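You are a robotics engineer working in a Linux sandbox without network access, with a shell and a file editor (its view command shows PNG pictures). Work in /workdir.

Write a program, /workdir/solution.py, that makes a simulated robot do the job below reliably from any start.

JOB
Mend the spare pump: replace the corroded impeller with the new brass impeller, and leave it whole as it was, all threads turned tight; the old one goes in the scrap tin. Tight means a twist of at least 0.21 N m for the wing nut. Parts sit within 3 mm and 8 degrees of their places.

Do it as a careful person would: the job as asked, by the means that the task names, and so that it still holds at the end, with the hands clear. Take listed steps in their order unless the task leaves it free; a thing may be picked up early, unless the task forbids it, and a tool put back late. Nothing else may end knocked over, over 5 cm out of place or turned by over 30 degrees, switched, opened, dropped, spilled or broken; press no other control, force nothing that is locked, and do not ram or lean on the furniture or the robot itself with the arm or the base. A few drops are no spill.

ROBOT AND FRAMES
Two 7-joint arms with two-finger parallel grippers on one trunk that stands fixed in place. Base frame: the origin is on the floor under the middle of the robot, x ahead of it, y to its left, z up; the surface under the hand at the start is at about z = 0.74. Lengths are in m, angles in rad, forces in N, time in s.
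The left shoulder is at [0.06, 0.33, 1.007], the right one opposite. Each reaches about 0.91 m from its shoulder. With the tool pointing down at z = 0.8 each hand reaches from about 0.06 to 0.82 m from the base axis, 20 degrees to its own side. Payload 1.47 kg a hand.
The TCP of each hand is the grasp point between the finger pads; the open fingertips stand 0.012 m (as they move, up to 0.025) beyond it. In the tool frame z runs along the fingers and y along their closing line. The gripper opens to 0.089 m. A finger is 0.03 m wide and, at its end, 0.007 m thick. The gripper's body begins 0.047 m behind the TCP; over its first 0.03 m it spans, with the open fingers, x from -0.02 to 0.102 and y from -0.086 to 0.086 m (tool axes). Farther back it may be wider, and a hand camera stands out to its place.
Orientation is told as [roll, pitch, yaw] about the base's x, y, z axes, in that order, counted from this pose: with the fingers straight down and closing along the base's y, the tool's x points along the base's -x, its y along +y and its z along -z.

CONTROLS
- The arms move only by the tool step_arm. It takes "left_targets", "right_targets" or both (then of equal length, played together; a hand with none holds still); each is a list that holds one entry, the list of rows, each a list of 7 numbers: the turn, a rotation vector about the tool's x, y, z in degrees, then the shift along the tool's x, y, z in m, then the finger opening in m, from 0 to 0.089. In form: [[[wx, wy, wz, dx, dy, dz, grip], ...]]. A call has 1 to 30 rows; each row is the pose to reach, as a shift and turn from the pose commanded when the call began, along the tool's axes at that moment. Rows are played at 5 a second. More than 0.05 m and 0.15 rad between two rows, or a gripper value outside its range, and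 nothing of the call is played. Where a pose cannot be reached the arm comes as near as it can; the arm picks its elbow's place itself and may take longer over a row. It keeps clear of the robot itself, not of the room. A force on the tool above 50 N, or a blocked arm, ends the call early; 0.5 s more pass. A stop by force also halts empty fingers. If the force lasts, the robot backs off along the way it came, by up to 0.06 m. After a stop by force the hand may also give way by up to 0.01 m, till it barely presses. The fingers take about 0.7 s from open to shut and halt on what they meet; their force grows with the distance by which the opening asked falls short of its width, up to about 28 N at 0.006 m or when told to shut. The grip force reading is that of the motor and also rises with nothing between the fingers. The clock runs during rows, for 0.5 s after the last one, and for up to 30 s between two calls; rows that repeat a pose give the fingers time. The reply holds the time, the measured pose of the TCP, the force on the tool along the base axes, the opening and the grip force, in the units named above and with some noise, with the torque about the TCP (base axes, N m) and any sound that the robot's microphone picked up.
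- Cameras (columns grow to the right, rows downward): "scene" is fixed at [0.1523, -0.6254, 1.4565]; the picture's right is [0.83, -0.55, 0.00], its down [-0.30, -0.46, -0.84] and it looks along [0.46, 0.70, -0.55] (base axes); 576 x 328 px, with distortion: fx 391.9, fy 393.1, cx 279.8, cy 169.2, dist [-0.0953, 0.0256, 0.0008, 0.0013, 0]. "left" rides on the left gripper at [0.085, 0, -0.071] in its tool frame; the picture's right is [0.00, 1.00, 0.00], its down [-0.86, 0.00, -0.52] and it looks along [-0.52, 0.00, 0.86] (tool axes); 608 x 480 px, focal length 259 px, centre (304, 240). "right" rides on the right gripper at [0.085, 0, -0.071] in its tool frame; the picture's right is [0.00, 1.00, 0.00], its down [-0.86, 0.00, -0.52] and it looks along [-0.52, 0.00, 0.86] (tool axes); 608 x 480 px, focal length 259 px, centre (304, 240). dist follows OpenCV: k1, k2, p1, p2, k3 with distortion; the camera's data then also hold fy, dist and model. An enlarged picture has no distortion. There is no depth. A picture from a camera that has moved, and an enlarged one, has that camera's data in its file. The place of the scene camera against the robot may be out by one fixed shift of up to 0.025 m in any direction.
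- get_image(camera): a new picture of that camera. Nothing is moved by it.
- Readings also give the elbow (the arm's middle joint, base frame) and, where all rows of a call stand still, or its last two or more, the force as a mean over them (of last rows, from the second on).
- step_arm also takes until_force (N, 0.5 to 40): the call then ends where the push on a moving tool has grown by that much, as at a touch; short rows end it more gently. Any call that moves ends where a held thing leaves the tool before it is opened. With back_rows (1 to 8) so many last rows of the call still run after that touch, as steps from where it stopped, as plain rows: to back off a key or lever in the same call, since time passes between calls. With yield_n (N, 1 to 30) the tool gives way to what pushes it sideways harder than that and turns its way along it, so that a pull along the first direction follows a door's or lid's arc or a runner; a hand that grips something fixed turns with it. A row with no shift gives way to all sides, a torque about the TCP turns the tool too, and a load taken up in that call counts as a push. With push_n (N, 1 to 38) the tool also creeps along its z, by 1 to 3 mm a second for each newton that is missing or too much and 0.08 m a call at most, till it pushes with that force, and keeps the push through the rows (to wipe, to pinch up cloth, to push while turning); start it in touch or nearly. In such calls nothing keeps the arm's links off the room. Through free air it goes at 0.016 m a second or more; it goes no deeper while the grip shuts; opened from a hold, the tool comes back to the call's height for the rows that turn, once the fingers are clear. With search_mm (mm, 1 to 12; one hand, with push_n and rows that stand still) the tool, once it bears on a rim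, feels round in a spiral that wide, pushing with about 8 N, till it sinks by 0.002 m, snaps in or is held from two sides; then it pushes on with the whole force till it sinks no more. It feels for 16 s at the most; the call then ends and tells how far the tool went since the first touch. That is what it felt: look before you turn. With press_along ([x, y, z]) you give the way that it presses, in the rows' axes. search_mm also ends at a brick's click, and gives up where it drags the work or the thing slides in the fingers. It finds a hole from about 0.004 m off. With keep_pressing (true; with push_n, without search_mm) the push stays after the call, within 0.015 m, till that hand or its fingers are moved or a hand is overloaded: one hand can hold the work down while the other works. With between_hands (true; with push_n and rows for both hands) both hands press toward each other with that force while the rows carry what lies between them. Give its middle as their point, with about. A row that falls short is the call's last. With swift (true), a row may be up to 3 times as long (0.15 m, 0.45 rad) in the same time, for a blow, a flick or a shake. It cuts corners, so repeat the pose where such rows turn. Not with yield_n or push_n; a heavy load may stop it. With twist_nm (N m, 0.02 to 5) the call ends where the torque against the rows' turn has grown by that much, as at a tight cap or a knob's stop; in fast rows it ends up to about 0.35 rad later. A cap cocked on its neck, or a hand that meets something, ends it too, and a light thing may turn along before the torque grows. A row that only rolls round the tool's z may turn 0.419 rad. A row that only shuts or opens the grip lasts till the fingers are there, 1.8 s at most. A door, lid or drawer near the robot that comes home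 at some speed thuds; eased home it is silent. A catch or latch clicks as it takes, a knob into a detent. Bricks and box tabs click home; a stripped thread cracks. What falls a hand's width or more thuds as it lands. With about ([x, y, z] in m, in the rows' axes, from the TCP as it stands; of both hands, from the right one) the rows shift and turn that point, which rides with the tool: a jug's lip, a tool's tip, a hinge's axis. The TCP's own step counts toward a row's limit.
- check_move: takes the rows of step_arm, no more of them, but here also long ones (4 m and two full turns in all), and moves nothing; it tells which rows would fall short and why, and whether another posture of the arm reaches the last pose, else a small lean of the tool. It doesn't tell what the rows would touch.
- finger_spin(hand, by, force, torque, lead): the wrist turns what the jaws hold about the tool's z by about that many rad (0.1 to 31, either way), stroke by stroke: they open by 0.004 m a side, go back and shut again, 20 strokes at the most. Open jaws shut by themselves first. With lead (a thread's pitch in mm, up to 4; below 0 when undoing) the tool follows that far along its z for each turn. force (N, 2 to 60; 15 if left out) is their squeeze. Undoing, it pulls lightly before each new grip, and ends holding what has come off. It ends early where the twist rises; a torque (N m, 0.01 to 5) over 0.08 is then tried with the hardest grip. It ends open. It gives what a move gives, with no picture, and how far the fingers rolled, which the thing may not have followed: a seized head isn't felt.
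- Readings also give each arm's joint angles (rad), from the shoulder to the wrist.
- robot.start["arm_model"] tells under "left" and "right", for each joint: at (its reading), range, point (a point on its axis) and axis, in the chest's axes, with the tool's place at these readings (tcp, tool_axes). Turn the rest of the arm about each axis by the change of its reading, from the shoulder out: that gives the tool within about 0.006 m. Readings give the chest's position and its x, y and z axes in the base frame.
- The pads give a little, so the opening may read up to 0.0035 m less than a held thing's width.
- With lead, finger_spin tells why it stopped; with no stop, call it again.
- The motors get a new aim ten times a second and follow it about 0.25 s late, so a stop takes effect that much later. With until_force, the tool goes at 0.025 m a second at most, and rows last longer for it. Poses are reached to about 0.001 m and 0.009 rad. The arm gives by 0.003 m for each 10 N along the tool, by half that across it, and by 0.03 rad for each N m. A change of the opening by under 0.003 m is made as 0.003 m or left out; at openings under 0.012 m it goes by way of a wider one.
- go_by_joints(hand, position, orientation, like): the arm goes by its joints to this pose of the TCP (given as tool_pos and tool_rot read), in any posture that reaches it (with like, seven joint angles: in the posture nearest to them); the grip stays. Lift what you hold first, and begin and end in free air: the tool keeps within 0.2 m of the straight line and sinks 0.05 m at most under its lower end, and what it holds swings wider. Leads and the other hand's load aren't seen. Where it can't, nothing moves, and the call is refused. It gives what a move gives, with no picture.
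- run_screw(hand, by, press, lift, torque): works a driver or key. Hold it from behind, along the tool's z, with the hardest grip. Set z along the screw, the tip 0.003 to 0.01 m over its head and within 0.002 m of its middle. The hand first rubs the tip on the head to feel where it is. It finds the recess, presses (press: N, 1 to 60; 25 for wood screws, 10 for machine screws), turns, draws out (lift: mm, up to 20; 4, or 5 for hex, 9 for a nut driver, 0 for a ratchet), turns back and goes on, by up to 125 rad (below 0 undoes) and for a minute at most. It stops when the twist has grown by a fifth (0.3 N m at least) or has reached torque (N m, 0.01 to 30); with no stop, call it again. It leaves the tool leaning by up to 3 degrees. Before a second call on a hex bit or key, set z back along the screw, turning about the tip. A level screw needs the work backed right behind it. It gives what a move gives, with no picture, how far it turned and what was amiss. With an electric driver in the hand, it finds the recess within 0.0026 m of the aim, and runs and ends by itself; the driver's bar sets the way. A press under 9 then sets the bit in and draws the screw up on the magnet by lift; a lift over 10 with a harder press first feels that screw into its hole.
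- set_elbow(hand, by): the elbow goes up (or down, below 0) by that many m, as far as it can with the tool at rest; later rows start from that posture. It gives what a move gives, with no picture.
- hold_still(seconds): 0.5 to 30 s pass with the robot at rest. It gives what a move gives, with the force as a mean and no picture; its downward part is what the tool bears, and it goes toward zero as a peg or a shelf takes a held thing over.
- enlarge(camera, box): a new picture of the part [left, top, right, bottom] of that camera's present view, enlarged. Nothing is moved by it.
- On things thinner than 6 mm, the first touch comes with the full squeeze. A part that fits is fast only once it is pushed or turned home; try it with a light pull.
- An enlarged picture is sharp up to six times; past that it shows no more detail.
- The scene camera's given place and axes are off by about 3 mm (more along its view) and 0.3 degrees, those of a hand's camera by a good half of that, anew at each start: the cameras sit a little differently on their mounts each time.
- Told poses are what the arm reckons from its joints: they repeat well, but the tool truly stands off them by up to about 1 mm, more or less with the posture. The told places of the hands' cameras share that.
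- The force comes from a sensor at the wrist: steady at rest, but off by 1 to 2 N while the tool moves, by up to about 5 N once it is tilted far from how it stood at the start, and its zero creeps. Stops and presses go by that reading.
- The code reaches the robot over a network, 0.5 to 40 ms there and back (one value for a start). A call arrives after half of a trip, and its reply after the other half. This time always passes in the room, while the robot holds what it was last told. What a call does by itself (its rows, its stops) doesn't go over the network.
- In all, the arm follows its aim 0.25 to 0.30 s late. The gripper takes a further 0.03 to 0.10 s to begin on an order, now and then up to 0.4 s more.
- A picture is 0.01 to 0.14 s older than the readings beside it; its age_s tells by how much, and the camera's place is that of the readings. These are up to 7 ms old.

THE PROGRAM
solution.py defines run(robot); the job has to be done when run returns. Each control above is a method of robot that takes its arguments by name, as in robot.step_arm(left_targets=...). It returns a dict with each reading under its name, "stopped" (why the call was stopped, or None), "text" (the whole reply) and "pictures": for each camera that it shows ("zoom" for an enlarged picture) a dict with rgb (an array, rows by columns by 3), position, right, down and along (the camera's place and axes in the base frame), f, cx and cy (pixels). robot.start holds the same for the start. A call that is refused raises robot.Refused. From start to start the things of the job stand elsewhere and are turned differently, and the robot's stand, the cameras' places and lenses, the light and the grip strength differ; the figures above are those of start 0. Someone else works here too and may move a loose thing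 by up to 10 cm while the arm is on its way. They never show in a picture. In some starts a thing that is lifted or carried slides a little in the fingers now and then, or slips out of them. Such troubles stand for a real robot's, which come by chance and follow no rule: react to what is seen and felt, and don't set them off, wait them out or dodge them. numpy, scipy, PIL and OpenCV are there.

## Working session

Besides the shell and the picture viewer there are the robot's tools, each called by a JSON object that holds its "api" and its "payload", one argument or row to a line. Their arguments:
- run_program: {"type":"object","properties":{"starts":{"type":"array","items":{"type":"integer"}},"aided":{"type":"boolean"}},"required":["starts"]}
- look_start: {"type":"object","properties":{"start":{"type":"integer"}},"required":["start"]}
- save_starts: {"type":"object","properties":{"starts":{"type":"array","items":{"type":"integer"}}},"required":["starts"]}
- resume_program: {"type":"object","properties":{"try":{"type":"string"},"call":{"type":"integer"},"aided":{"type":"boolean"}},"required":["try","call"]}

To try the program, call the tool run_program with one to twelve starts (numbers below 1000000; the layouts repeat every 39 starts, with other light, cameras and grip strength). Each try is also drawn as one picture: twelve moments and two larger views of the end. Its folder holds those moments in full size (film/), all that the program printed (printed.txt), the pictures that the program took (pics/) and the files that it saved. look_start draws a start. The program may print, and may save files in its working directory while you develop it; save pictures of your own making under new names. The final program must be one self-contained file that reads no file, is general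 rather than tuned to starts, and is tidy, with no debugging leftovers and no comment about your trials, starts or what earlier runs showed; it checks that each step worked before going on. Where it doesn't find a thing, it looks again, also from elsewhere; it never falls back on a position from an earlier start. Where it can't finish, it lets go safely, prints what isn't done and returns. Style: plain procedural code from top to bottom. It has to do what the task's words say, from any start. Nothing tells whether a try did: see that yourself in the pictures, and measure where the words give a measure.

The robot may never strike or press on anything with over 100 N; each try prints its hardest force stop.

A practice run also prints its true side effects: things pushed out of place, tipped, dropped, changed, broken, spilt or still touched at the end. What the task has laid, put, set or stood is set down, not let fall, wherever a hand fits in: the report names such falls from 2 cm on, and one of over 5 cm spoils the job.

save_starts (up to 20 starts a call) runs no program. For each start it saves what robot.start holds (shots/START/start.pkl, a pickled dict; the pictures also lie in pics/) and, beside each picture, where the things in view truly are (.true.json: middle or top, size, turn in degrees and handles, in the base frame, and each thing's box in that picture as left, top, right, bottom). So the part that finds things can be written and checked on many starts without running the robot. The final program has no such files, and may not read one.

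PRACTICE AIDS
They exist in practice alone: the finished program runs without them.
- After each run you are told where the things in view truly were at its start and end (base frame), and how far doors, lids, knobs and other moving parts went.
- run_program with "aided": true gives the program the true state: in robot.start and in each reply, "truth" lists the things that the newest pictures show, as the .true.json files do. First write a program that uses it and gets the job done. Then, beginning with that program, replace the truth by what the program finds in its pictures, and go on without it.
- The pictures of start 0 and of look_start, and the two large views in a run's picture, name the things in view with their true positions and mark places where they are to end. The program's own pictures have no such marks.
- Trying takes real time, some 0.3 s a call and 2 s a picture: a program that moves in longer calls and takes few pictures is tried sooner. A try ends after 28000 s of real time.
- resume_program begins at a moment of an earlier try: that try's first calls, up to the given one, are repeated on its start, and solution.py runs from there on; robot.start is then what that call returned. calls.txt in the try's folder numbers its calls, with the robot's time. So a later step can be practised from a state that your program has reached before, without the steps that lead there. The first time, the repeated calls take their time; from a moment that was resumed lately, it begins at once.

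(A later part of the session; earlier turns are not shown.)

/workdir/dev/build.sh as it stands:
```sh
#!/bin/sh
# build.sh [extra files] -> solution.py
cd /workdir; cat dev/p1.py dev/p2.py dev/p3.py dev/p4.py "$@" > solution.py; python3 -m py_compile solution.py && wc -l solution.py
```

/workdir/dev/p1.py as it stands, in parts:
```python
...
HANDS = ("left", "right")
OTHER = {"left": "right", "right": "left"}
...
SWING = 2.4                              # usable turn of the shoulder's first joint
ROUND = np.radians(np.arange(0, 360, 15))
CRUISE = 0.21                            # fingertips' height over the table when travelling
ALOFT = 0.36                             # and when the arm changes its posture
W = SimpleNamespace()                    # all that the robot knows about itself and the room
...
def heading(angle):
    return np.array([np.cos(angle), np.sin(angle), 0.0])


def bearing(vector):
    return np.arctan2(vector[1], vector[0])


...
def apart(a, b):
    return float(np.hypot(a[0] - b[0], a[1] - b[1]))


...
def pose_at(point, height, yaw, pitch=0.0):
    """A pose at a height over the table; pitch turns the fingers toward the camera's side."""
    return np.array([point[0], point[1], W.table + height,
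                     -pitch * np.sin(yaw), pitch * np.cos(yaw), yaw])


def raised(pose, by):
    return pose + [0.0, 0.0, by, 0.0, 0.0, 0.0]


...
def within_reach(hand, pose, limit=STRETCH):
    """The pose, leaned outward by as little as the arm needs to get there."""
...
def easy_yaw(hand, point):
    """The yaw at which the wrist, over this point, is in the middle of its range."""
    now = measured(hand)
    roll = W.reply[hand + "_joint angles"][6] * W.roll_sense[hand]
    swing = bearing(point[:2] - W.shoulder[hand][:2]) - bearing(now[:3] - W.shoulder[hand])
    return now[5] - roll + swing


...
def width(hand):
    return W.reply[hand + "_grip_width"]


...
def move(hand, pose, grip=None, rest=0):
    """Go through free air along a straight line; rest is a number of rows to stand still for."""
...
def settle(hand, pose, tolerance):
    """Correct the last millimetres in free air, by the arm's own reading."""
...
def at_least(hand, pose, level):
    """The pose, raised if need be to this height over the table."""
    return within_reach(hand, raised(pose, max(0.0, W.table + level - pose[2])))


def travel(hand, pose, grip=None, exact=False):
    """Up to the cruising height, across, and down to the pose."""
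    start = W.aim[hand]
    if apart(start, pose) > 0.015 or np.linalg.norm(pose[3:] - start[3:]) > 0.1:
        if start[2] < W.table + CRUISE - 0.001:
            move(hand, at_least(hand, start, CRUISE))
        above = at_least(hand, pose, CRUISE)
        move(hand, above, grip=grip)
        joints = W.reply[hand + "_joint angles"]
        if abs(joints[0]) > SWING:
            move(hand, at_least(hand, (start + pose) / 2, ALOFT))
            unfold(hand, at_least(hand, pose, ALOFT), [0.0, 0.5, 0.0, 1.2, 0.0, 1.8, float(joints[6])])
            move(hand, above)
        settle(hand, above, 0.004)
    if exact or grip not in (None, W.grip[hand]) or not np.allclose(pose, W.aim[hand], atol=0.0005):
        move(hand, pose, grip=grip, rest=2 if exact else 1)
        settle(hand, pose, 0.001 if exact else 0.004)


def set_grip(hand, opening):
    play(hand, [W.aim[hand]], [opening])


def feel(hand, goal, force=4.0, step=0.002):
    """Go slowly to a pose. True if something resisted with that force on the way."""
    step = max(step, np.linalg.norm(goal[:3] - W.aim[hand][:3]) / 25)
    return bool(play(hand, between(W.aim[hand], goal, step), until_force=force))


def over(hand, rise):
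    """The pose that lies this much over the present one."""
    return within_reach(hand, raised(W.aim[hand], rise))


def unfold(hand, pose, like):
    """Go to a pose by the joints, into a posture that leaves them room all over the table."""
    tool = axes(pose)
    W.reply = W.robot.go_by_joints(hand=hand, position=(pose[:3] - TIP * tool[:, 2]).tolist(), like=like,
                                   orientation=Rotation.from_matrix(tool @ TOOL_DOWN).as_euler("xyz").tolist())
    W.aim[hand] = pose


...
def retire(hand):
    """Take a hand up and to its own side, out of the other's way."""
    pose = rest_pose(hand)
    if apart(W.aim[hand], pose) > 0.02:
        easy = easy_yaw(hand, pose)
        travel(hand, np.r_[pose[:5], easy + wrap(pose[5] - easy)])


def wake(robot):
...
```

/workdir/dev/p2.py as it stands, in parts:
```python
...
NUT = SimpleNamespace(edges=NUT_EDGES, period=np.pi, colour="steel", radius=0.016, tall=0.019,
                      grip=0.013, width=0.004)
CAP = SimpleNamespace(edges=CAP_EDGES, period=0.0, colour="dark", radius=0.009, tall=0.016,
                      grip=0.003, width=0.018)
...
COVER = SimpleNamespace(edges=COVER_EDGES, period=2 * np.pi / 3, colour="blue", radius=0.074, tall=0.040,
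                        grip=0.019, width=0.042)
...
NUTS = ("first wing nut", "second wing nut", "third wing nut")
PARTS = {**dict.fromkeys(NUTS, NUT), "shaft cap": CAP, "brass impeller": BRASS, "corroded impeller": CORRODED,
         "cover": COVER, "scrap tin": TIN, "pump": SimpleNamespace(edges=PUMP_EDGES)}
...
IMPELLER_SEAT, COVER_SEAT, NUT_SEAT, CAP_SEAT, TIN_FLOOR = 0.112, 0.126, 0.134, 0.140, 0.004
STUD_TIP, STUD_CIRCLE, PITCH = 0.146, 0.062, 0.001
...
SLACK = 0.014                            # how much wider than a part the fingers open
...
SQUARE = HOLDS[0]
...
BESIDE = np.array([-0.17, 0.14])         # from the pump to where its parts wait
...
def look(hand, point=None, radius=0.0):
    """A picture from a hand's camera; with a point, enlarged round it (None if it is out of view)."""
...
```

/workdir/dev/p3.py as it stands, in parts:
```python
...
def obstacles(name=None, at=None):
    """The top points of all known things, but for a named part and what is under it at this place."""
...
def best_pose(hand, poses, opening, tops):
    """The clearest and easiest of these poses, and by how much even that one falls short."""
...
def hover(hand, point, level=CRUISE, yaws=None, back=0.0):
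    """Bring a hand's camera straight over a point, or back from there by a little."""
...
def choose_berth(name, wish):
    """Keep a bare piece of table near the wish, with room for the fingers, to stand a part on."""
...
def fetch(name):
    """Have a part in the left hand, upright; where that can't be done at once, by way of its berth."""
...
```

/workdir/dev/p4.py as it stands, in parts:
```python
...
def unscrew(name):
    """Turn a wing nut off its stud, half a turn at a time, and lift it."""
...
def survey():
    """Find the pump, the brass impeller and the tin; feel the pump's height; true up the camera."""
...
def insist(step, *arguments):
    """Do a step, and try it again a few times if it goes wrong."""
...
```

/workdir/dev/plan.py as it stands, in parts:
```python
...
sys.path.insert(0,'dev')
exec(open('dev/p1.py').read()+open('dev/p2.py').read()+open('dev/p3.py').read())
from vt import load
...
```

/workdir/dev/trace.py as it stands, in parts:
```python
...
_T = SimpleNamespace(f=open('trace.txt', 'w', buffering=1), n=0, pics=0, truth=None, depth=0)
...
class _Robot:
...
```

View /tmp/m.png

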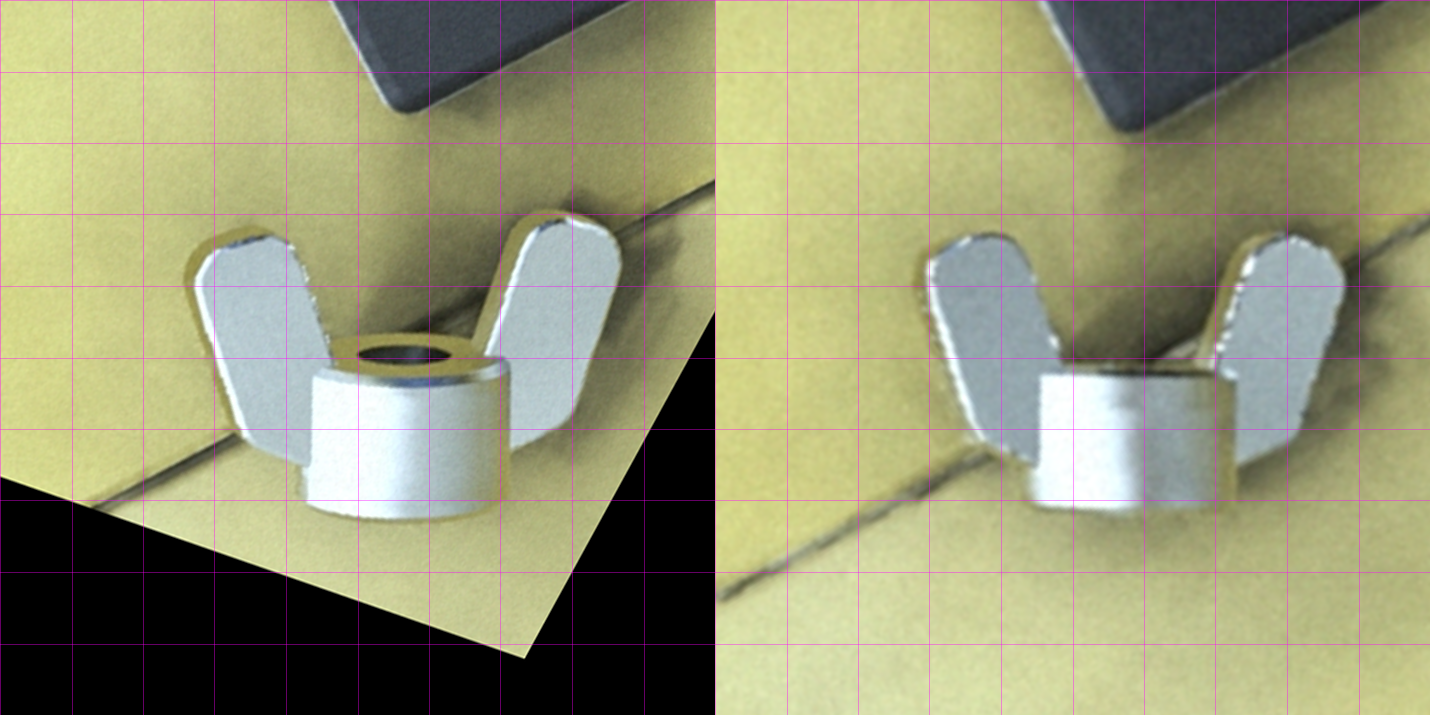

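```bash
cd /workdir && for f in runs/0{15,16,17,19,20,21}*/trace.txt; do grep -n -B4 -m2 "! .* Dropped" $f | grep -E "#[0-9]+ t|Dropped" | head -5 | cut -c1-170 | sed "s|^|$(basename $(dirname $f)) |"; done
```

```text
015_start6 560-   #348 t701 l n15  p 0.5745 0.1220 0.9491 l -0.002 0.000 y 4.529 F -0.3 0.0 -1.0 Mz 0.00 w 0.0000 q7 1.69 stopped in row 10 (left hand): the held thing left the tool
015_start6 561:   ! insert Dropped the second wing nut slipped out of the fingers
015_start6 562:  ! screw_on Dropped the second wing nut slipped out of the fingers
019_start31 306-    #193 t429 r n6 {'until_force': 25.0} p 0.4505 -0.0002 0.7671 l 0.000 -0.000 y 3.140 F 0.2 -0.1 -2.3 Mz -0.01 w 0.0195 q 0.2 0.6 0.96 
019_start31 309-   #194 t431 r n6  p 0.4499 -0.0003 0.9139 l -0.000 -0.002 y 3.140 F 0.3 0.0 -0.1 Mz 0.00 w 0.0000 q 0.1 0.6 0.81 STOP 5: the held thing left the tool; the commanded 
019_start31 310:   ! find Dropped the corroded impeller slipped out of the fingers
019_start31 311:  ! scrap Dropped the corroded impeller slipped out of the fingers
019_start6 268-     #173 t395 l n9 {'until_force': 4.0} p 0.6802 0.0996 0.8631 l -0.003 -0.000 y 3.954 F -0.6 -0.3 0.0 Mz -0.01 w 0.0361 q 0.8 -0.8 0.88 
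019_start6 269-     #174 t396 l n1  p 0.6802 0.0999 0.8632 l 0.000 -0.000 y 3.954 F -0.6 0.0 0.0 Mz -0.01 w 0.0216 q 0.8 -0.8 0.88 
019_start6 271-     #175 t400 l n16 {'until_force': 25.0} p 0.6798 0.0991 0.9062 l -0.001 -0.001 y 3.954 F -0.3 -0.3 -0.2 Mz 0.00 w 0.0000 q 0.8 -0.8 0.90 STOP 16: the held thing le
019_start6 272:     ! lift Dropped the corroded impeller slipped out of the fingers
019_start6 273:    ! take Dropped the corroded impeller slipped out of the fingers
021_start15 411-     #254 t494 l n9 {'until_force': 4.0} p 0.4487 -0.0014 0.7517 l -0.004 -0.004 y 3.145 F 0.2 0.1 0.3 Mz 0.01 w 0.0360 q 0.9 -0.2 0.59 
021_start15 412-     #255 t495 l n1  p 0.4486 -0.0012 0.7519 l 0.007 -0.003 y 3.145 F 0.4 0.2 0.3 Mz 0.02 w 0.0196 q 1.0 -0.2 0.60 
021_start15 414-     #256 t497 l n6 {'until_force': 25.0} p 0.4492 -0.0013 0.7674 l 0.005 -0.004 y 3.145 F 0.4 -0.4 1.1 Mz 0.01 w 0.0000 q 1.0 -0.3 0.61 STOP 6: the held thing left t
021_start15 415:     ! lift Dropped the brass impeller slipped out of the fingers
021_start15 416:    ! take Dropped the brass impeller slipped out of the fingers
021_start16 70-   #51 t119 l n11  p 0.7114 0.0464 0.8920 l -0.015 -0.034 y 7.389 F -0.7 0.5 -0.3 Mz -0.03 w 0.0039 q 0.4 -0.1 -1.65 
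021_start16 71-   #52 t121 l n8  p 0.7109 0.0468 0.8953 l -0.019 -0.038 y -2.030 F 0.0 0.6 0.0 Mz 0.00 w 0.0039 q 0.6 -0.5 1.39 
021_start16 73-    #53 t124 l n16 {'until_force': 8.0} p 0.7115 0.0459 0.9232 l -0.028 -0.068 y 4.250 F 0.3 0.2 -0.2 Mz -0.01 w 0.0000 q 0.6 -0.5 1.39 STOP 10: the held thing left th
021_start16 74:    ! lift Dropped the first wing nut slipped out of the fingers
021_start16 75:   ! unscrew Dropped the first wing nut slipped out of the fingersgrep: runs/016*/trace.txt: No such file or directory
grep: runs/017*/trace.txt: No such file or directory
```

```bash
cd /workdir && for f in runs/021*/trace.txt; do echo -n "$(basename $(dirname $f)): "; grep -A1 "> lift .* impeller" $f | grep -oE "(lift [a-z]+ [a-z]+|\([-0-9.,]+\)| w [0-9.]+)" | tr '\n' ' '; echo; done; sed -n 385,470p runs/021_start15/trace.txt | cut -c1-190
```

```text
021_start10: lift left corroded (0.0000,0.0000)  w 0.0195 lift left brass (0.0000,0.0000)  w 0.0195 
021_start11: lift left corroded (0.0000,0.0000)  w 0.0196 lift left brass (0.0000,-0.0080)  w 0.0216 lift left brass (0.0000,0.0000)  w 0.0196 
021_start15: lift left corroded (0.0000,0.0000)  w 0.0196 lift right corroded (0.0000,0.0000)  w 0.0196 lift left brass (0.0000,0.0000)  w 0.0196 lift left brass (0.0000,0.0000)  w 0.0000 lift left brass (0.0000,0.0000)  w 0.0196 
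021_start16: 
021_start2: lift left corroded (0.0000,0.0000)  w 0.0195 lift left brass (0.0000,0.0000)  w 0.0195 
021_start23: lift left corroded (0.0000,0.0000)  w 0.0196 lift left brass (0.1200,0.0080)  w 0.0196 lift left brass (0.0000,0.0000)  w 0.0196 
021_start31: lift left corroded (0.0000,0.0000)  w 0.0195 lift right corroded (0.0000,0.0000)  w 0.0195 lift right brass (0.0000,0.0000)  w 0.0195 lift left brass (0.0000,0.0000)  w 0.0195 
021_start37: lift left corroded (0.0000,0.0000)  w 0.0196 lift right corroded (0.0000,0.0000)  w 0.0196 lift left brass (0.0000,-0.0080)  w 0.0224 lift left brass (0.0000,0.0000)  w 0.0196 
021_start4: lift left corroded (0.0000,0.0000)  w 0.0195 lift right corroded (0.0000,0.0000)  w 0.0195 lift left brass (0.0000,0.0000)  w 0.0195 
021_start6: lift left corroded (0.0000,0.0000)  w 0.0196 lift left brass (0.0000,0.0000)  w 0.0196 
021_start8: lift left corroded (0.0000,0.0000)  w 0.0196 lift left brass (0.0000,0.0000)  w 0.0196 
021_start9: lift left corroded (0.0000,0.0000)  w 0.0195 lift right corroded (0.0000,0.0000)  w 0.0195 lift left brass (0.0000,0.0000)  w 0.0195 
     HELD brass impeller [0.4496 -0.0006 0.7814 -0.0030 0.0050 3.1452] rise 0.0120 turn -3.142 TRUE [0.449, -0.001, 0.78] foot 0.766 yaw 90 tilt 0
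     #242 t481 l n22 {'until_force': 4.0} p 0.4490 -0.0010 0.7558 l -0.003 0.005 y 3.145 F 0.5 0.0 -1.9 Mz 0.01 w 0.0196 q 1.0 -0.3 0.58 STOP 16: touch
     #243 t482 l n1  p 0.4491 -0.0011 0.7560 l -0.003 0.005 y 3.145 F 0.5 0.2 0.0 Mz 0.01 w 0.0364 q 1.0 -0.3 0.58 
     #244 t483 l n1  p 0.4490 0.0004 0.7864 l -0.003 0.005 y 3.145 F 0.2 0.5 -0.1 Mz 0.00 w 0.0364 q 1.0 -0.3 0.60 
   ! check_hold Trouble the brass impeller has slid in the fingers
  ! fit_impeller Trouble the brass impeller has slid in the fingers
 > fit_impeller brass impeller
  > choose_berth brass impeller [0.4500 0.0000]
   #245 t485 l n7  p 0.4547 -0.0002 1.0403 l -0.005 0.004 y 3.145 F 0.0 0.4 -0.2 Mz 0.01 w 0.0000 q 0.9 -0.3 0.67 
   #246 get_image {'camera': 'left'}
  > fetch brass impeller
   > find left brass impeller
    #247 t486 l n3  p 0.3753 -0.0003 0.9504 l -0.005 0.004 y 3.145 F 0.3 0.3 0.4 Mz 0.00 w 0.0000 q 1.0 -0.2 0.81 
    #248 enlarge {'camera': 'left', 'box': [231, 37, 374, 149]}
    fit [0.4489 -0.0011 0.7399 -0.0018] score 0.45 TRUE [0.449, -0.001, 0.754] foot 0.740 yaw 90 tilt 0
   < find [0.4489 -0.0011 0.7399 -0.0018]
   > carrier brass impeller [0.4489 -0.0011 0.7399 -0.0018]
   < carrier (left,(0.0000,0.0000))
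   > take left brass impeller (0.0000,0.0000)
    > grasp left brass impeller [0.4489 -0.0011 0.7519 -0.0000 -0.0000 3.1398]
     #249 t487 l n2  p 0.4483 -0.0013 0.9506 l -0.005 0.007 y 3.145 F 0.5 -0.2 0.3 Mz 0.00 w 0.0360 q 0.9 -0.2 0.68 
     #250 t489 l n6  p 0.4478 -0.0010 0.7778 l -0.004 0.005 y 3.143 F 0.1 0.5 0.1 Mz 0.01 w 0.0360 q 1.0 -0.3 0.60 
     #251 t490 l n3  p 0.4489 -0.0022 0.7777 l -0.004 0.005 y 3.143 F 0.6 0.1 -0.2 Mz 0.00 w 0.0360 q 1.0 -0.3 0.60 
     #252 t491 l n3  p 0.4488 -0.0009 0.7779 l -0.004 -0.004 y 3.143 F 0.5 0.0 0.3 Mz 0.00 w 0.0360 q 1.0 -0.3 0.60 
     #253 enlarge {'camera': 'left', 'box': [191, 169, 416, 346]}
     fit [0.4493 -0.0009 0.7399 -0.0288] score 0.36 TRUE [0.449, -0.001, 0.754] foot 0.740 yaw 90 tilt 0
     #254 t494 l n9 {'until_force': 4.0} p 0.4487 -0.0014 0.7517 l -0.004 -0.004 y 3.145 F 0.2 0.1 0.3 Mz 0.01 w 0.0360 q 0.9 -0.2 0.59 
     #255 t495 l n1  p 0.4486 -0.0012 0.7519 l 0.007 -0.003 y 3.145 F 0.4 0.2 0.3 Mz 0.02 w 0.0196 q 1.0 -0.2 0.60 
    > lift left brass impeller (0.0000,0.0000) 25.0000
     #256 t497 l n6 {'until_force': 25.0} p 0.4492 -0.0013 0.7674 l 0.005 -0.004 y 3.145 F 0.4 -0.4 1.1 Mz 0.01 w 0.0000 q 1.0 -0.3 0.61 STOP 6: the held thing left the tool; the commanded p
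     ! lift Dropped the brass impeller slipped out of the fingers
    ! take Dropped the brass impeller slipped out of the fingers
   ! fetch Dropped the brass impeller slipped out of the fingers
  ! fit_impeller Dropped the brass impeller slipped out of the fingers
 > fit_impeller brass impeller
  > choose_berth brass impeller [0.4500 0.0000]
   #257 t499 l n7  p 0.4549 0.0004 1.0402 l 0.000 -0.000 y 3.145 F 0.8 0.1 0.6 Mz 0.00 w 0.0000 q 0.9 -0.3 0.68 
   #258 get_image {'camera': 'left'}
  > fetch brass impeller
   > find left brass impeller
    #259 t500 l n3  p 0.3759 -0.0009 0.9509 l 0.000 -0.000 y 3.145 F 0.4 0.4 -0.2 Mz 0.00 w 0.0000 q 1.0 -0.2 0.82 
    #260 enlarge {'camera': 'left', 'box': [234, 40, 375, 151]}
    fit [0.4492 -0.0011 0.7399 -0.0073] score 0.45 TRUE [0.449, -0.001, 0.754] foot 0.740 yaw 90 tilt 0
   < find [0.4492 -0.0011 0.7399 -0.0073]
   > carrier brass impeller [0.4492 -0.0011 0.7399 -0.0073]
   < carrier (left,(0.0000,0.0000))
   > take left brass impeller (0.0000,0.0000)
    > grasp left brass impeller [0.4492 -0.0011 0.7519 -0.0000 -0.0000 3.1343]
     #261 t501 l n2  p 0.4500 -0.0006 0.9506 l 0.000 0.002 y 3.134 F 0.5 -0.1 -0.2 Mz 0.01 w 0.0360 q 0.9 -0.2 0.67 
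     #262 t503 l n6  p 0.4493 -0.0013 0.7784 l 0.000 -0.000 y 3.134 F 0.0 -0.2 -0.4 Mz 0.00 w 0.0360 q 0.9 -0.2 0.60 
     #263 enlarge {'camera': 'left', 'box': [191, 168, 415, 346]}
     fit [0.4494 -0.0007 0.7399 -0.0177] score 0.37 TRUE [0.449, -0.001, 0.754] foot 0.740 yaw 90 tilt 0
     #264 t505 l n9 {'until_force': 4.0} p 0.4495 -0.0012 0.7518 l 0.001 -0.000 y 3.134 F 0.2 0.1 0.0 Mz 0.00 w 0.0360 q 0.9 -0.2 0.58 
     #265 t506 l n1  p 0.4495 -0.0012 0.7518 l 0.001 -0.000 y 3.134 F 0.6 0.0 0.1 Mz 0.01 w 0.0196 q 0.9 -0.2 0.59 
    > lift left brass impeller (0.0000,0.0000) 25.0000
     #266 t508 l n6 {'until_force': 25.0} p 0.4488 -0.0013 0.7674 l 0.000 -0.000 y 3.134 F 0.5 0.0 -2.1 Mz 0.00 w 0.0196 q 0.9 -0.2 0.60 
    < lift True
   > fetch brass impeller
  > check_hold brass impeller
   #267 t510 l n6  p 0.4489 -0.0007 0.9497 l 0.001 0.002 y 3.134 F 0.2 0.1 -2.1 Mz 0.00 w 0.0196 q 0.9 -0.2 0.67 
   #268 t512 l n7  p 0.6308 0.1496 0.9500 l 0.000 -0.000 y 3.133 F 0.4 -0.3 -1.6 Mz 0.00 w 0.0196 q 0.6 -0.4 0.18 
   #269 enlarge {'camera': 'left', 'box': [188, 195, 419, 377]}
   fit [0.6289 0.1492 0.9366 0.0300] score 0.41 TRUE [0.63, 0.149, 0.952] foot 0.938 yaw 90 tilt 0
  > insert [0.6307 0.1500 0.7399 -1.0490] (3.1012,3.2012,3.0012) 0.1120 0.1520 10.0000
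   #270 t513 l n4  p 0.6309 0.1503 0.9118 l 0.002 0.004 y 3.105 F 0.4 0.0 -1.8 Mz 0.01 w 0.0196 q 0.6 -0.4 0.15 
   #271 enlarge {'camera': 'left', 'box': [166, 178, 441, 394]}
   HELD brass impeller [0.6309 0.1503 0.9118 0.0021 0.0039 3.1050] rise 0.0120 turn -3.103 TRUE [0.63, 0.15, 0.914] foot 0.900 yaw 88 tilt 0
   #272 t519 l n26 {'until_force': 4.0} p 0.6307 0.1499 0.8639 l 0.002 0.004 y 3.105 F 0.0 0.1 -1.7 Mz 0.01 w 0.0196 q 0.6 -0.4 0.13 STOP 26: touch
  < insert True
  > leave_seated brass impeller 0.1120 0.0200
   #273 t520 l n1  p 0.6308 0.1499 0.8640 l 0.002 0.004 y 3.105 F 0.1 0.2 0.0 Mz 0.00 w 0.0364 q 0.6 -0.4 0.13 
   #274 t521 l n1  p 0.6310 0.1502 0.8952 l 0.002 0.004 y 3.105 F 0.2 0.1 0.1 Mz 0.01 w 0.0364 q 0.6 -0.4 0.14 
   > probe left [0.6107 0.1508 0.7399] 0.1400
    #275 t522 l n2  p 0.6307 0.1506 0.9500 l -0.000 -0.002 y 3.105 F 0.3 0.4 0.2 Mz 0.01 w 0.0364 q 0.6 -0.4 0.16 
    #276 t522 l n1  p 0.6105 0.1506 0.9493 l -0.000 -0.002 y 3.104 F 0.7 0.2 -0.4 Mz 0.01 w 0.0000 q 0.6 -0.4 0.18 
    #277 t523 l n2  p 0.6104 0.1502 0.9047 l -0.000 -0.002 y 3.104 F 0.2 0.1 0.1 Mz 0.00 w 0.0000 q 0.6 -0.4 0.17 
    #278 t527 l n21 {'until_force': 3.5} p 0.6111 0.1509 0.8796 l -0.000 -0.002 y 3.105 F 0.1 0.1 0.4 Mz 0.01 w 0.0000 q 0.6 -0.4 0.16 STOP 16: touch
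    #279 t528 l n1  p 0.6109 0.1511 0.8997 l -0.000 -0.002 y 3.105 F 0.3 0.0 -0.2 Mz 0.01 w 0.0000 q 0.6 -0.4 0.17 
   < probe 0.1397
 > fit_cap shaft cap
  > fetch shaft cap
   > find left shaft cap
    #280 t529 l n2  p 0.6110 0.1509 0.9491 l -0.000 -0.002 y 3.105 F 0.2 0.1 -0.5 Mz 0.01 w 0.0000 q 0.6 -0.4 0.18 
    #281 t531 l n6  p 0.3260 0.1871 0.9496 l -0.000 -0.004 y 3.104 F 0.2 0.1 -0.2 Mz 0.01 w 0.0000 q 0.7 -0.2 0.57 
    #282 enlarge {'camera': 'left', 'box': [253, 46, 354, 126]}
    fit [0.4083 0.1841 0.7399 -1.0490] score 0.61 TRUE [0.408, 0.184, 0.748] foot 0.740 yaw -90 tilt 0
```

```bash
cd /workdir && cp solution.py dev/solution_021.py && python3 - <<'E'
s=open('dev/p1.py').read()
old=s[s.index("def travel("):s.index("def set_grip(")]
new='''def unwind(hand):
    """Bring the arm back into its plain posture, aloft and in easy reach."""
    outward = bearing(W.aim[hand][:3] - W.shoulder[hand])
    for span in (0.5, 0.45, 0.4):
        pose = pose_at(W.shoulder[hand] + span * heading(outward), ALOFT, W.aim[hand][5])
        move(hand, pose)
        try:
            return unfold(hand, pose, [0.0, 0.3, 0.0, 1.4, 0.0, 1.7, float(W.reply[hand + "_joint angles"][6])])
        except W.robot.Refused:
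            continue


def travel(hand, pose, grip=None, exact=False):
    """Up to the cruising height, across, and down to the pose."""
    start = W.aim[hand]
    if apart(start, pose) > 0.015 or np.linalg.norm(pose[3:] - start[3:]) > 0.1:
        if start[2] < W.table + CRUISE - 0.001:
            move(hand, at_least(hand, start, CRUISE))
        above = at_least(hand, pose, CRUISE)
        move(hand, above, grip=grip)
        if abs(W.reply[hand + "_joint angles"][0]) > SWING:
            unwind(hand)
            move(hand, above)
        settle(hand, above, 0.004)
    if exact or grip not in (None, W.grip[hand]) or not np.allclose(pose, W.aim[hand], atol=0.0005):
        move(hand, pose, grip=grip, rest=2 if exact else 1)
        settle(hand, pose, 0.001 if exact else 0.004)


'''
s=s.replace(old,new)
# unfold must precede only at call time
open('dev/p1.py','w').write(s)
E
grep -n -B3 -A3 "unfold left" runs/021_start{4,6,8}/trace.txt | cut -c1-200 | sed -n 1,200p | grep -v "> survey" | cut -d: -f2- | head -70
```

```text
runs/021_start4/trace.txt-2-  > unfold right [0.3599 -0.3801 1.0600 -0.0000 -0.0000 3.1416] (-0.2000,-0.6000,0.0000,2.2000,0.0000,1.5000)
 'right', 'position': [0.3599, -0.3801, 1.085], 'like': [-0.2, -0.6, 0.0, 2.2, 0.0, 1.5, 0.0], 'orientation': [0.0, 0.0, 3.141592653589793]}
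4:  > unfold left [0.5600 0.1200 1.1600 -0.0000 0.0000 0.0000] (0.4000,0.4000,0.0000,0.9000,0.0000,1.9000)
 'left', 'position': [0.56, 0.12, 1.1849999999999998], 'like': [0.4, 0.4, 0.0, 0.9, 0.0, 1.9, -2.7], 'orientation': [0.0, 0.0, 0.0]}
runs/021_start4/trace.txt-6-  #3 t7 l n1  p 0.5602 0.1202 1.1596 l 0.002 -0.000 y -0.003 F 0.0 0.2 -0.2 Mz 0.00 w 0.0000 q 0.4 0.0 -2.74 
 'left'}
--
runs/021_start4/trace.txt-209-   > find left cover
runs/021_start4/trace.txt-210-    #153 t354 l n6  p 0.6488 0.0999 0.9506 l -0.002 0.001 y 4.166 F -0.2 -0.2 -0.4 Mz 0.01 w 0.0000 q 2.9 -2.2 1.71 
runs/021_start4/trace.txt-211-    #154 t355 l n4  p 0.5801 0.1969 1.1005 l -0.004 -0.006 y 4.164 F -0.6 -0.1 -0.7 Mz 0.00 w 0.0000 q 2.6 -2.0 1.53 
212:    > unfold left [0.6488 0.0988 1.1004 -0.0321 -0.0819 4.1636] (0.0000,0.5000,0.0000,1.2000,0.0000,1.8000)
 'left', 'position': [0.6467234292623151, 0.09963427403083291, 1.1253033624520103], 'like': [0.0, 0.5, 0.0, 1.2, 0.0, 1.8, 1.712], 'orienta
runs/021_start4/trace.txt-214-    #156 t360 l n4  p 0.6486 0.0990 0.9501 l 0.001 0.002 y 4.161 F -0.5 0.0 -0.5 Mz 0.00 w 0.0000 q 0.3 0.1 1.41 
 'left', 'box': [78, 0, 530, 356]}
--
runs/021_start6/trace.txt-2-  > unfold right [0.3600 -0.3801 1.0600 -0.0000 -0.0000 3.1416] (-0.2000,-0.6000,0.0000,2.2000,0.0000,1.5000)
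 'right', 'position': [0.36, -0.3801, 1.085], 'like': [-0.2, -0.6, 0.0, 2.2, 0.0, 1.5, 0.0], 'orientation': [0.0, 0.0, 3.141592653589793]}
4:  > unfold left [0.5600 0.1200 1.1600 -0.0000 0.0000 0.0000] (0.4000,0.4000,0.0000,0.9000,0.0000,1.9000)
 'left', 'position': [0.56, 0.12, 1.1849999999999998], 'like': [0.4, 0.4, 0.0, 0.9, 0.0, 1.9, -2.7], 'orientation': [0.0, 0.0, 0.0]}
runs/021_start6/trace.txt-6-  #3 t7 l n1  p 0.5604 0.1197 1.1602 l 0.003 -0.002 y 0.001 F -0.3 0.0 -0.1 Mz 0.00 w 0.0000 q 0.4 0.0 -2.74 
 'left'}
--
runs/021_start6/trace.txt-384-   #239 t486 l n6  p 0.4582 0.3472 0.9494 l 0.002 -0.002 y 3.128 F -0.1 -0.7 -0.4 Mz -0.02 w 0.0180 q 1.2 -1.1 0.39 
runs/021_start6/trace.txt-385-   #240 t489 l n10  p 0.6800 0.1002 0.9489 l 0.002 -0.003 y 2.234 F 0.0 -0.6 -0.6 Mz -0.01 w 0.0180 q 3.0 -2.1 -0.25 
runs/021_start6/trace.txt-386-   #241 t491 l n7  p 0.5693 0.2228 1.0991 l 0.000 -0.000 y 2.679 F -0.1 -0.3 -0.6 Mz 0.00 w 0.0180 q 2.4 -1.8 0.02 
387:   > unfold left [0.6798 0.0995 1.0992 -0.0585 -0.1575 2.2341] (0.0000,0.5000,0.0000,1.2000,0.0000,1.8000)
runs/021_start6/trace.txt-388-    #242 REFUSED go_by_joints it found no way there; nothing moved
runs/021_start6/trace.txt-389-    ! unfold Refused it found no way there; nothing moved
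runs/021_start6/trace.txt-390-   ! insert Refused it found no way there; nothing moved
--
runs/021_start6/trace.txt-394-  > insert [0.6798 0.0995 0.7392 -1.0515] (2.5134) 0.1415 0.1520 8.0000
runs/021_start6/trace.txt-395-   #243 t493 l n7  p 0.6805 0.1002 0.9495 l 0.002 -0.004 y 2.513 F -0.2 -0.2 -0.2 Mz 0.00 w 0.0180 q 3.0 -2.1 0.03 
runs/021_start6/trace.txt-396-   #244 t495 l n5  p 0.6244 0.1614 1.0990 l -0.002 0.001 y 2.599 F -0.5 -1.0 -0.3 Mz 0.00 w 0.0180 q 2.9 -2.0 0.02 
397:   > unfold left [0.6798 0.0995 1.0992 -0.0585 -0.1575 2.5134] (0.0000,0.5000,0.0000,1.2000,0.0000,1.8000)
runs/021_start6/trace.txt-398-    #245 REFUSED go_by_joints it found no way there; nothing moved
runs/021_start6/trace.txt-399-    ! unfold Refused it found no way there; nothing moved
runs/021_start6/trace.txt-400-   ! insert Refused it found no way there; nothing moved
--
runs/021_start6/trace.txt-404-  > insert [0.6798 0.0995 0.7392 -1.0515] (2.5124) 0.1415 0.1520 8.0000
runs/021_start6/trace.txt-405-   #246 t496 l n5  p 0.6801 0.1000 0.9482 l -0.001 -0.002 y 2.512 F -0.5 0.5 -0.6 Mz 0.00 w 0.0180 q 3.0 -2.1 0.02 
runs/021_start6/trace.txt-406-   #247 t499 l n5  p 0.6521 0.1310 1.0984 l -0.018 -0.059 y 2.553 F -0.5 -0.6 0.0 Mz 0.01 w 0.0180 q 3.1 -1.7 0.04 
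407:   > unfold left [0.6798 0.0995 1.0992 -0.0585 -0.1575 2.5124] (0.0000,0.5000,0.0000,1.2000,0.0000,1.8000)
runs/021_start6/trace.txt-408-    #248 REFUSED go_by_joints it found no way there; nothing moved
runs/021_start6/trace.txt-409-    ! unfold Refused it found no way there; nothing moved
runs/021_start6/trace.txt-410-   ! insert Refused it found no way there; nothing moved
--
runs/021_start6/trace.txt-414-  > insert [0.6798 0.0995 0.7392 -1.0515] (2.4858) 0.1415 0.1520 8.0000
runs/021_start6/trace.txt-415-   #249 t501 l n5  p 0.6803 0.0999 0.9494 l -0.001 0.003 y 2.484 F -0.2 0.2 -0.6 Mz 0.00 w 0.0180 q 3.0 -1.7 0.08 
runs/021_start6/trace.txt-416-   #250 t503 l n5  p 0.6647 0.1162 1.0986 l -0.038 -0.108 y 2.523 F 0.1 0.0 -0.4 Mz -0.01 w 0.0180 q 3.1 -1.7 0.02 
417:   > unfold left [0.6798 0.0995 1.0992 -0.0585 -0.1575 2.4858] (0.0000,0.5000,0.0000,1.2000,0.0000,1.8000)
runs/021_start6/trace.txt-418-    #251 REFUSED go_by_joints it found no way there; nothing moved
runs/021_start6/trace.txt-419-    ! unfold Refused it found no way there; nothing moved
runs/021_start6/trace.txt-420-   ! insert Refused it found no way there; nothing moved
--
runs/021_start6/trace.txt-424-  > insert [0.6798 0.0995 0.7392 -1.0515] (2.4897) 0.1415 0.1520 8.0000
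runs/021_start6/trace.txt-425-   #252 t505 l n5  p 0.6800 0.0998 0.9495 l 0.002 -0.001 y 2.489 F -0.3 -0.1 0.1 Mz 0.00 w 0.0180 q 3.0 -1.7 0.09 
runs/021_start6/trace.txt-426-   #253 t507 l n5  p 0.6719 0.1078 1.0910 l -0.046 -0.124 y 2.503 F -0.4 -0.5 -0.5 Mz 0.01 w 0.0180 q 3.1 -1.7 0.01  left hand out of reach, approached as far as the arm 
427:   > unfold left [0.6798 0.0995 1.0992 -0.0585 -0.1575 2.4897] (0.0000,0.5000,0.0000,1.2000,0.0000,1.8000)
runs/021_start6/trace.txt-428-    #254 REFUSED go_by_joints it found no way there; nothing moved
runs/021_start6/trace.txt-429-    ! unfold Refused it found no way there; nothing moved
runs/021_start6/trace.txt-430-   ! insert Refused it found no way there; nothing moved
--
runs/021_start6/trace.txt-434-  > insert [0.6798 0.0995 0.7392 -1.0515] (2.4838) 0.1415 0.1520 8.0000
runs/021_start6/trace.txt-435-   #255 t509 l n5  p 0.6784 0.0993 0.9408 l -0.000 0.003 y 2.480 F -0.1 -0.1 -0.5 Mz 0.00 w 0.0180 q 3.0 -1.7 0.10 
runs/021_start6/trace.txt-436-   #256 t510 l n5  p 0.6758 0.1047 1.0903 l -0.050 -0.140 y 2.499 F -0.1 0.3 0.3 Mz 0.00 w 0.0180 q 3.1 -1.6 0.01 
437:   > unfold left [0.6798 0.0995 1.0992 -0.0585 -0.1575 2.4838] (0.0000,0.5000,0.0000,1.2000,0.0000,1.8000)
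runs/021_start6/trace.txt-438-    #257 REFUSED go_by_joints it found no way there; nothing moved
runs/021_start6/trace.txt-439-    ! unfold Refused it found no way there; nothing moved
runs/021_start6/trace.txt-440-   ! insert Refused it found no way there; nothing moved
--
```

```bash
cd /workdir && cat > dev/x2.py <<'E'


import pickle
KEY = {'steel': 'wing', 'dark': 'cap', 'brass': 'brass', 'green': 'corroded', 'blue': 'cover'}
LOG = []
def truths(name):
    return [t for t in _T.truth or [] if KEY[PARTS[name].colour] in t['name'] and 'centre' in t]
def locate(name, before):
    """truth of the dropped part: the one that is not at any other known place"""
    others = [p for n, p in W.place.items() if n != name and PARTS[n] is PARTS[name]]
    for view in (None, 'scene', before[:2] + [0.05, -0.1], before[:2] + [0.05, 0.1], before[:2] + [-0.15, 0.0]):
        if isinstance(view, str): W.robot.get_image(camera='scene')
        else:
            if view is not None: hover('left', view, 0.3, back=0.04)
            look('left')
        c = [t for t in truths(name) if not any(apart(t['centre'], p) < 0.006 and abs(t['foot_top_z'][0] - p[2]) < 0.004 for p in others)]
        if c: return c[0]
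def drop(name, rng, hand='left'):
    seat, berth = W.seat[name], W.berth[name]
    u = rng.random(); part = PARTS[name]
    low = {NUT.colour: STUD_TIP, CAP.colour: CAP_SEAT + 0.012, 'green': CAP_SEAT + 0.01, 'blue': CAP_SEAT + CAP.tall}[part.colour] + part.grip + 0.012
    if u < 0.55: pt, lv = seat[:2] + rng.normal(0, 0.001, 2), rng.uniform(low, max(low, CRUISE))
    elif u < 0.8: pt, lv = seat[:2] + (berth[:2] - seat[:2]) * rng.random(), CRUISE
    else: pt, lv = berth[:2], rng.uniform(0.03, CRUISE)
    easy = easy_yaw(hand, pt)
    travel(hand, within_reach(hand, pose_at(pt, lv, easy + rng.uniform(-1.5, 1.5))))
    W.held[hand] = None
    set_grip(hand, min(0.089, width(hand) + 0.008)); W.reply = W.robot.hold_still(seconds=2.0)
    move(hand, at_least(hand, W.aim[hand], CRUISE + 0.03))
    if hand == 'right': retire(hand)
    t = locate(name, np.array(pt))
    pump = W.place['pump']
    if t is None: print(name, 'from', np.round(pt - pump[:2], 3), '%.3f' % lv, 'LOST'); return None
    c = np.array(t['centre']); W.place[name] = np.r_[c[:2], t['foot_top_z'][0], np.radians(t['yaw'])]
    print(name[:10], 'from %.3f %.3f %.3f' % (*(pt - pump[:2]), lv), '-> %.3f %.3f z %.3f' % (*(c - pump)[:2], c[2] - W.table) if False else '-> %.3f %.3f z %.3f' % (c[0] - pump[0], c[1] - pump[1], c[2] - W.table), 'tilt', t['tilt'])
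    if c[2] < W.table - 0.02 or c[0] < 0.25: return None
    hover('left', c, 0.24)
    wide = look('left'); zoom = look('left', c, part.radius + 0.012)
    LOG.append(dict(name=name, truth=t, wide=wide, zoom=zoom, table=W.table, pump=pump, places={k: v.copy() for k, v in W.place.items()}))
    pickle.dump(LOG, open('log.pkl', 'wb'))
    return t
def pick(name, t):
    part = PARTS[name]; c = np.array(t['centre']); opening = min(0.089, 2 * part.radius + 0.014)
    level = max(0.002, t['foot_top_z'][0] - W.table + 0.002)
    if t['tilt'] < 15 and part.radius > 0.02: opening, level = part.width + SLACK, level + part.grip - 0.002
    elif part is COVER: return None
    place = np.r_[c[:2], W.table + level, 0]
    for hand in HANDS:
        poses = [pose_at(c, level + 0.015 * abs(np.sin(p)), yaw, p) for yaw in W.aim[hand][5] + ROUND for p in (0, .12, .24, .36, .48, -.12, -.24)]
        pose, fault = best_pose(hand, poses, opening, obstacles(name, place))
        if fault == 0: break
    else:
        print('  no way to pick'); return None
    retire(OTHER[hand])
    travel(hand, within_reach(hand, raised(pose, 0.035)), grip=opening, exact=True)
    feel(hand, pose, step=0.003); set_grip(hand, 0.0)
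    w = width(hand)
    if w < 0.002: print('  missed'); move(hand, over(hand, 0.04)); return None
    W.held[hand] = SimpleNamespace(name=name, hold=SQUARE, turn=0.0, rise=part.grip)
    feel(hand, over(hand, 0.03), 15.0, 0.003)
    return hand
def drops(name, count, rng):
    hand = 'left'
    for k in range(count):
        t = drop(name, rng, hand)
        hand = t and pick(name, t)
        if not hand: return False
    b = W.berth[name]
    travel(hand, within_reach(hand, pose_at(b, 0.05, easy_yaw(hand, b)))); feel(hand, raised(W.aim[hand], -0.05)); W.held[hand] = None
    set_grip(hand, min(0.089, width(hand) + SLACK)); move(hand, over(hand, 0.04)); W.place[name] = np.r_[b, 0.0]
    return True
def run(robot):
    wake(_Robot(robot)); rng = np.random.default_rng(int(1e6 * robot.start['left_tool_pos'][0]))
    survey()
    for name in (*NUTS, 'cover', 'shaft cap', 'corroded impeller', 'cover2'):
        try:
            if name == 'cover': insist(take_off, name); continue
            if name == 'cover2': name = 'cover'
            choose_berth(name, W.place['pump'][:2] + BESIDE)
            if name in NUTS: unscrew(name)
            fetch(name)
            drops(name, {'cover': 2, 'shaft cap': 5, 'corroded impeller': 4}.get(name, 3), rng)
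        except (Trouble, robot.Refused) as e:
            print(name, 'trouble', str(e)[:80])
            for h in HANDS:
                W.held[h] = None; set_grip(h, min(0.089, width(h) + SLACK)); move(h, at_least(h, W.aim[h], CRUISE))
        except Exception:
            print(_tb.format_exc()[-500:]); return
E
dev/build.sh dev/trace.py dev/x2.py
```

```text
1224 solution.py
```

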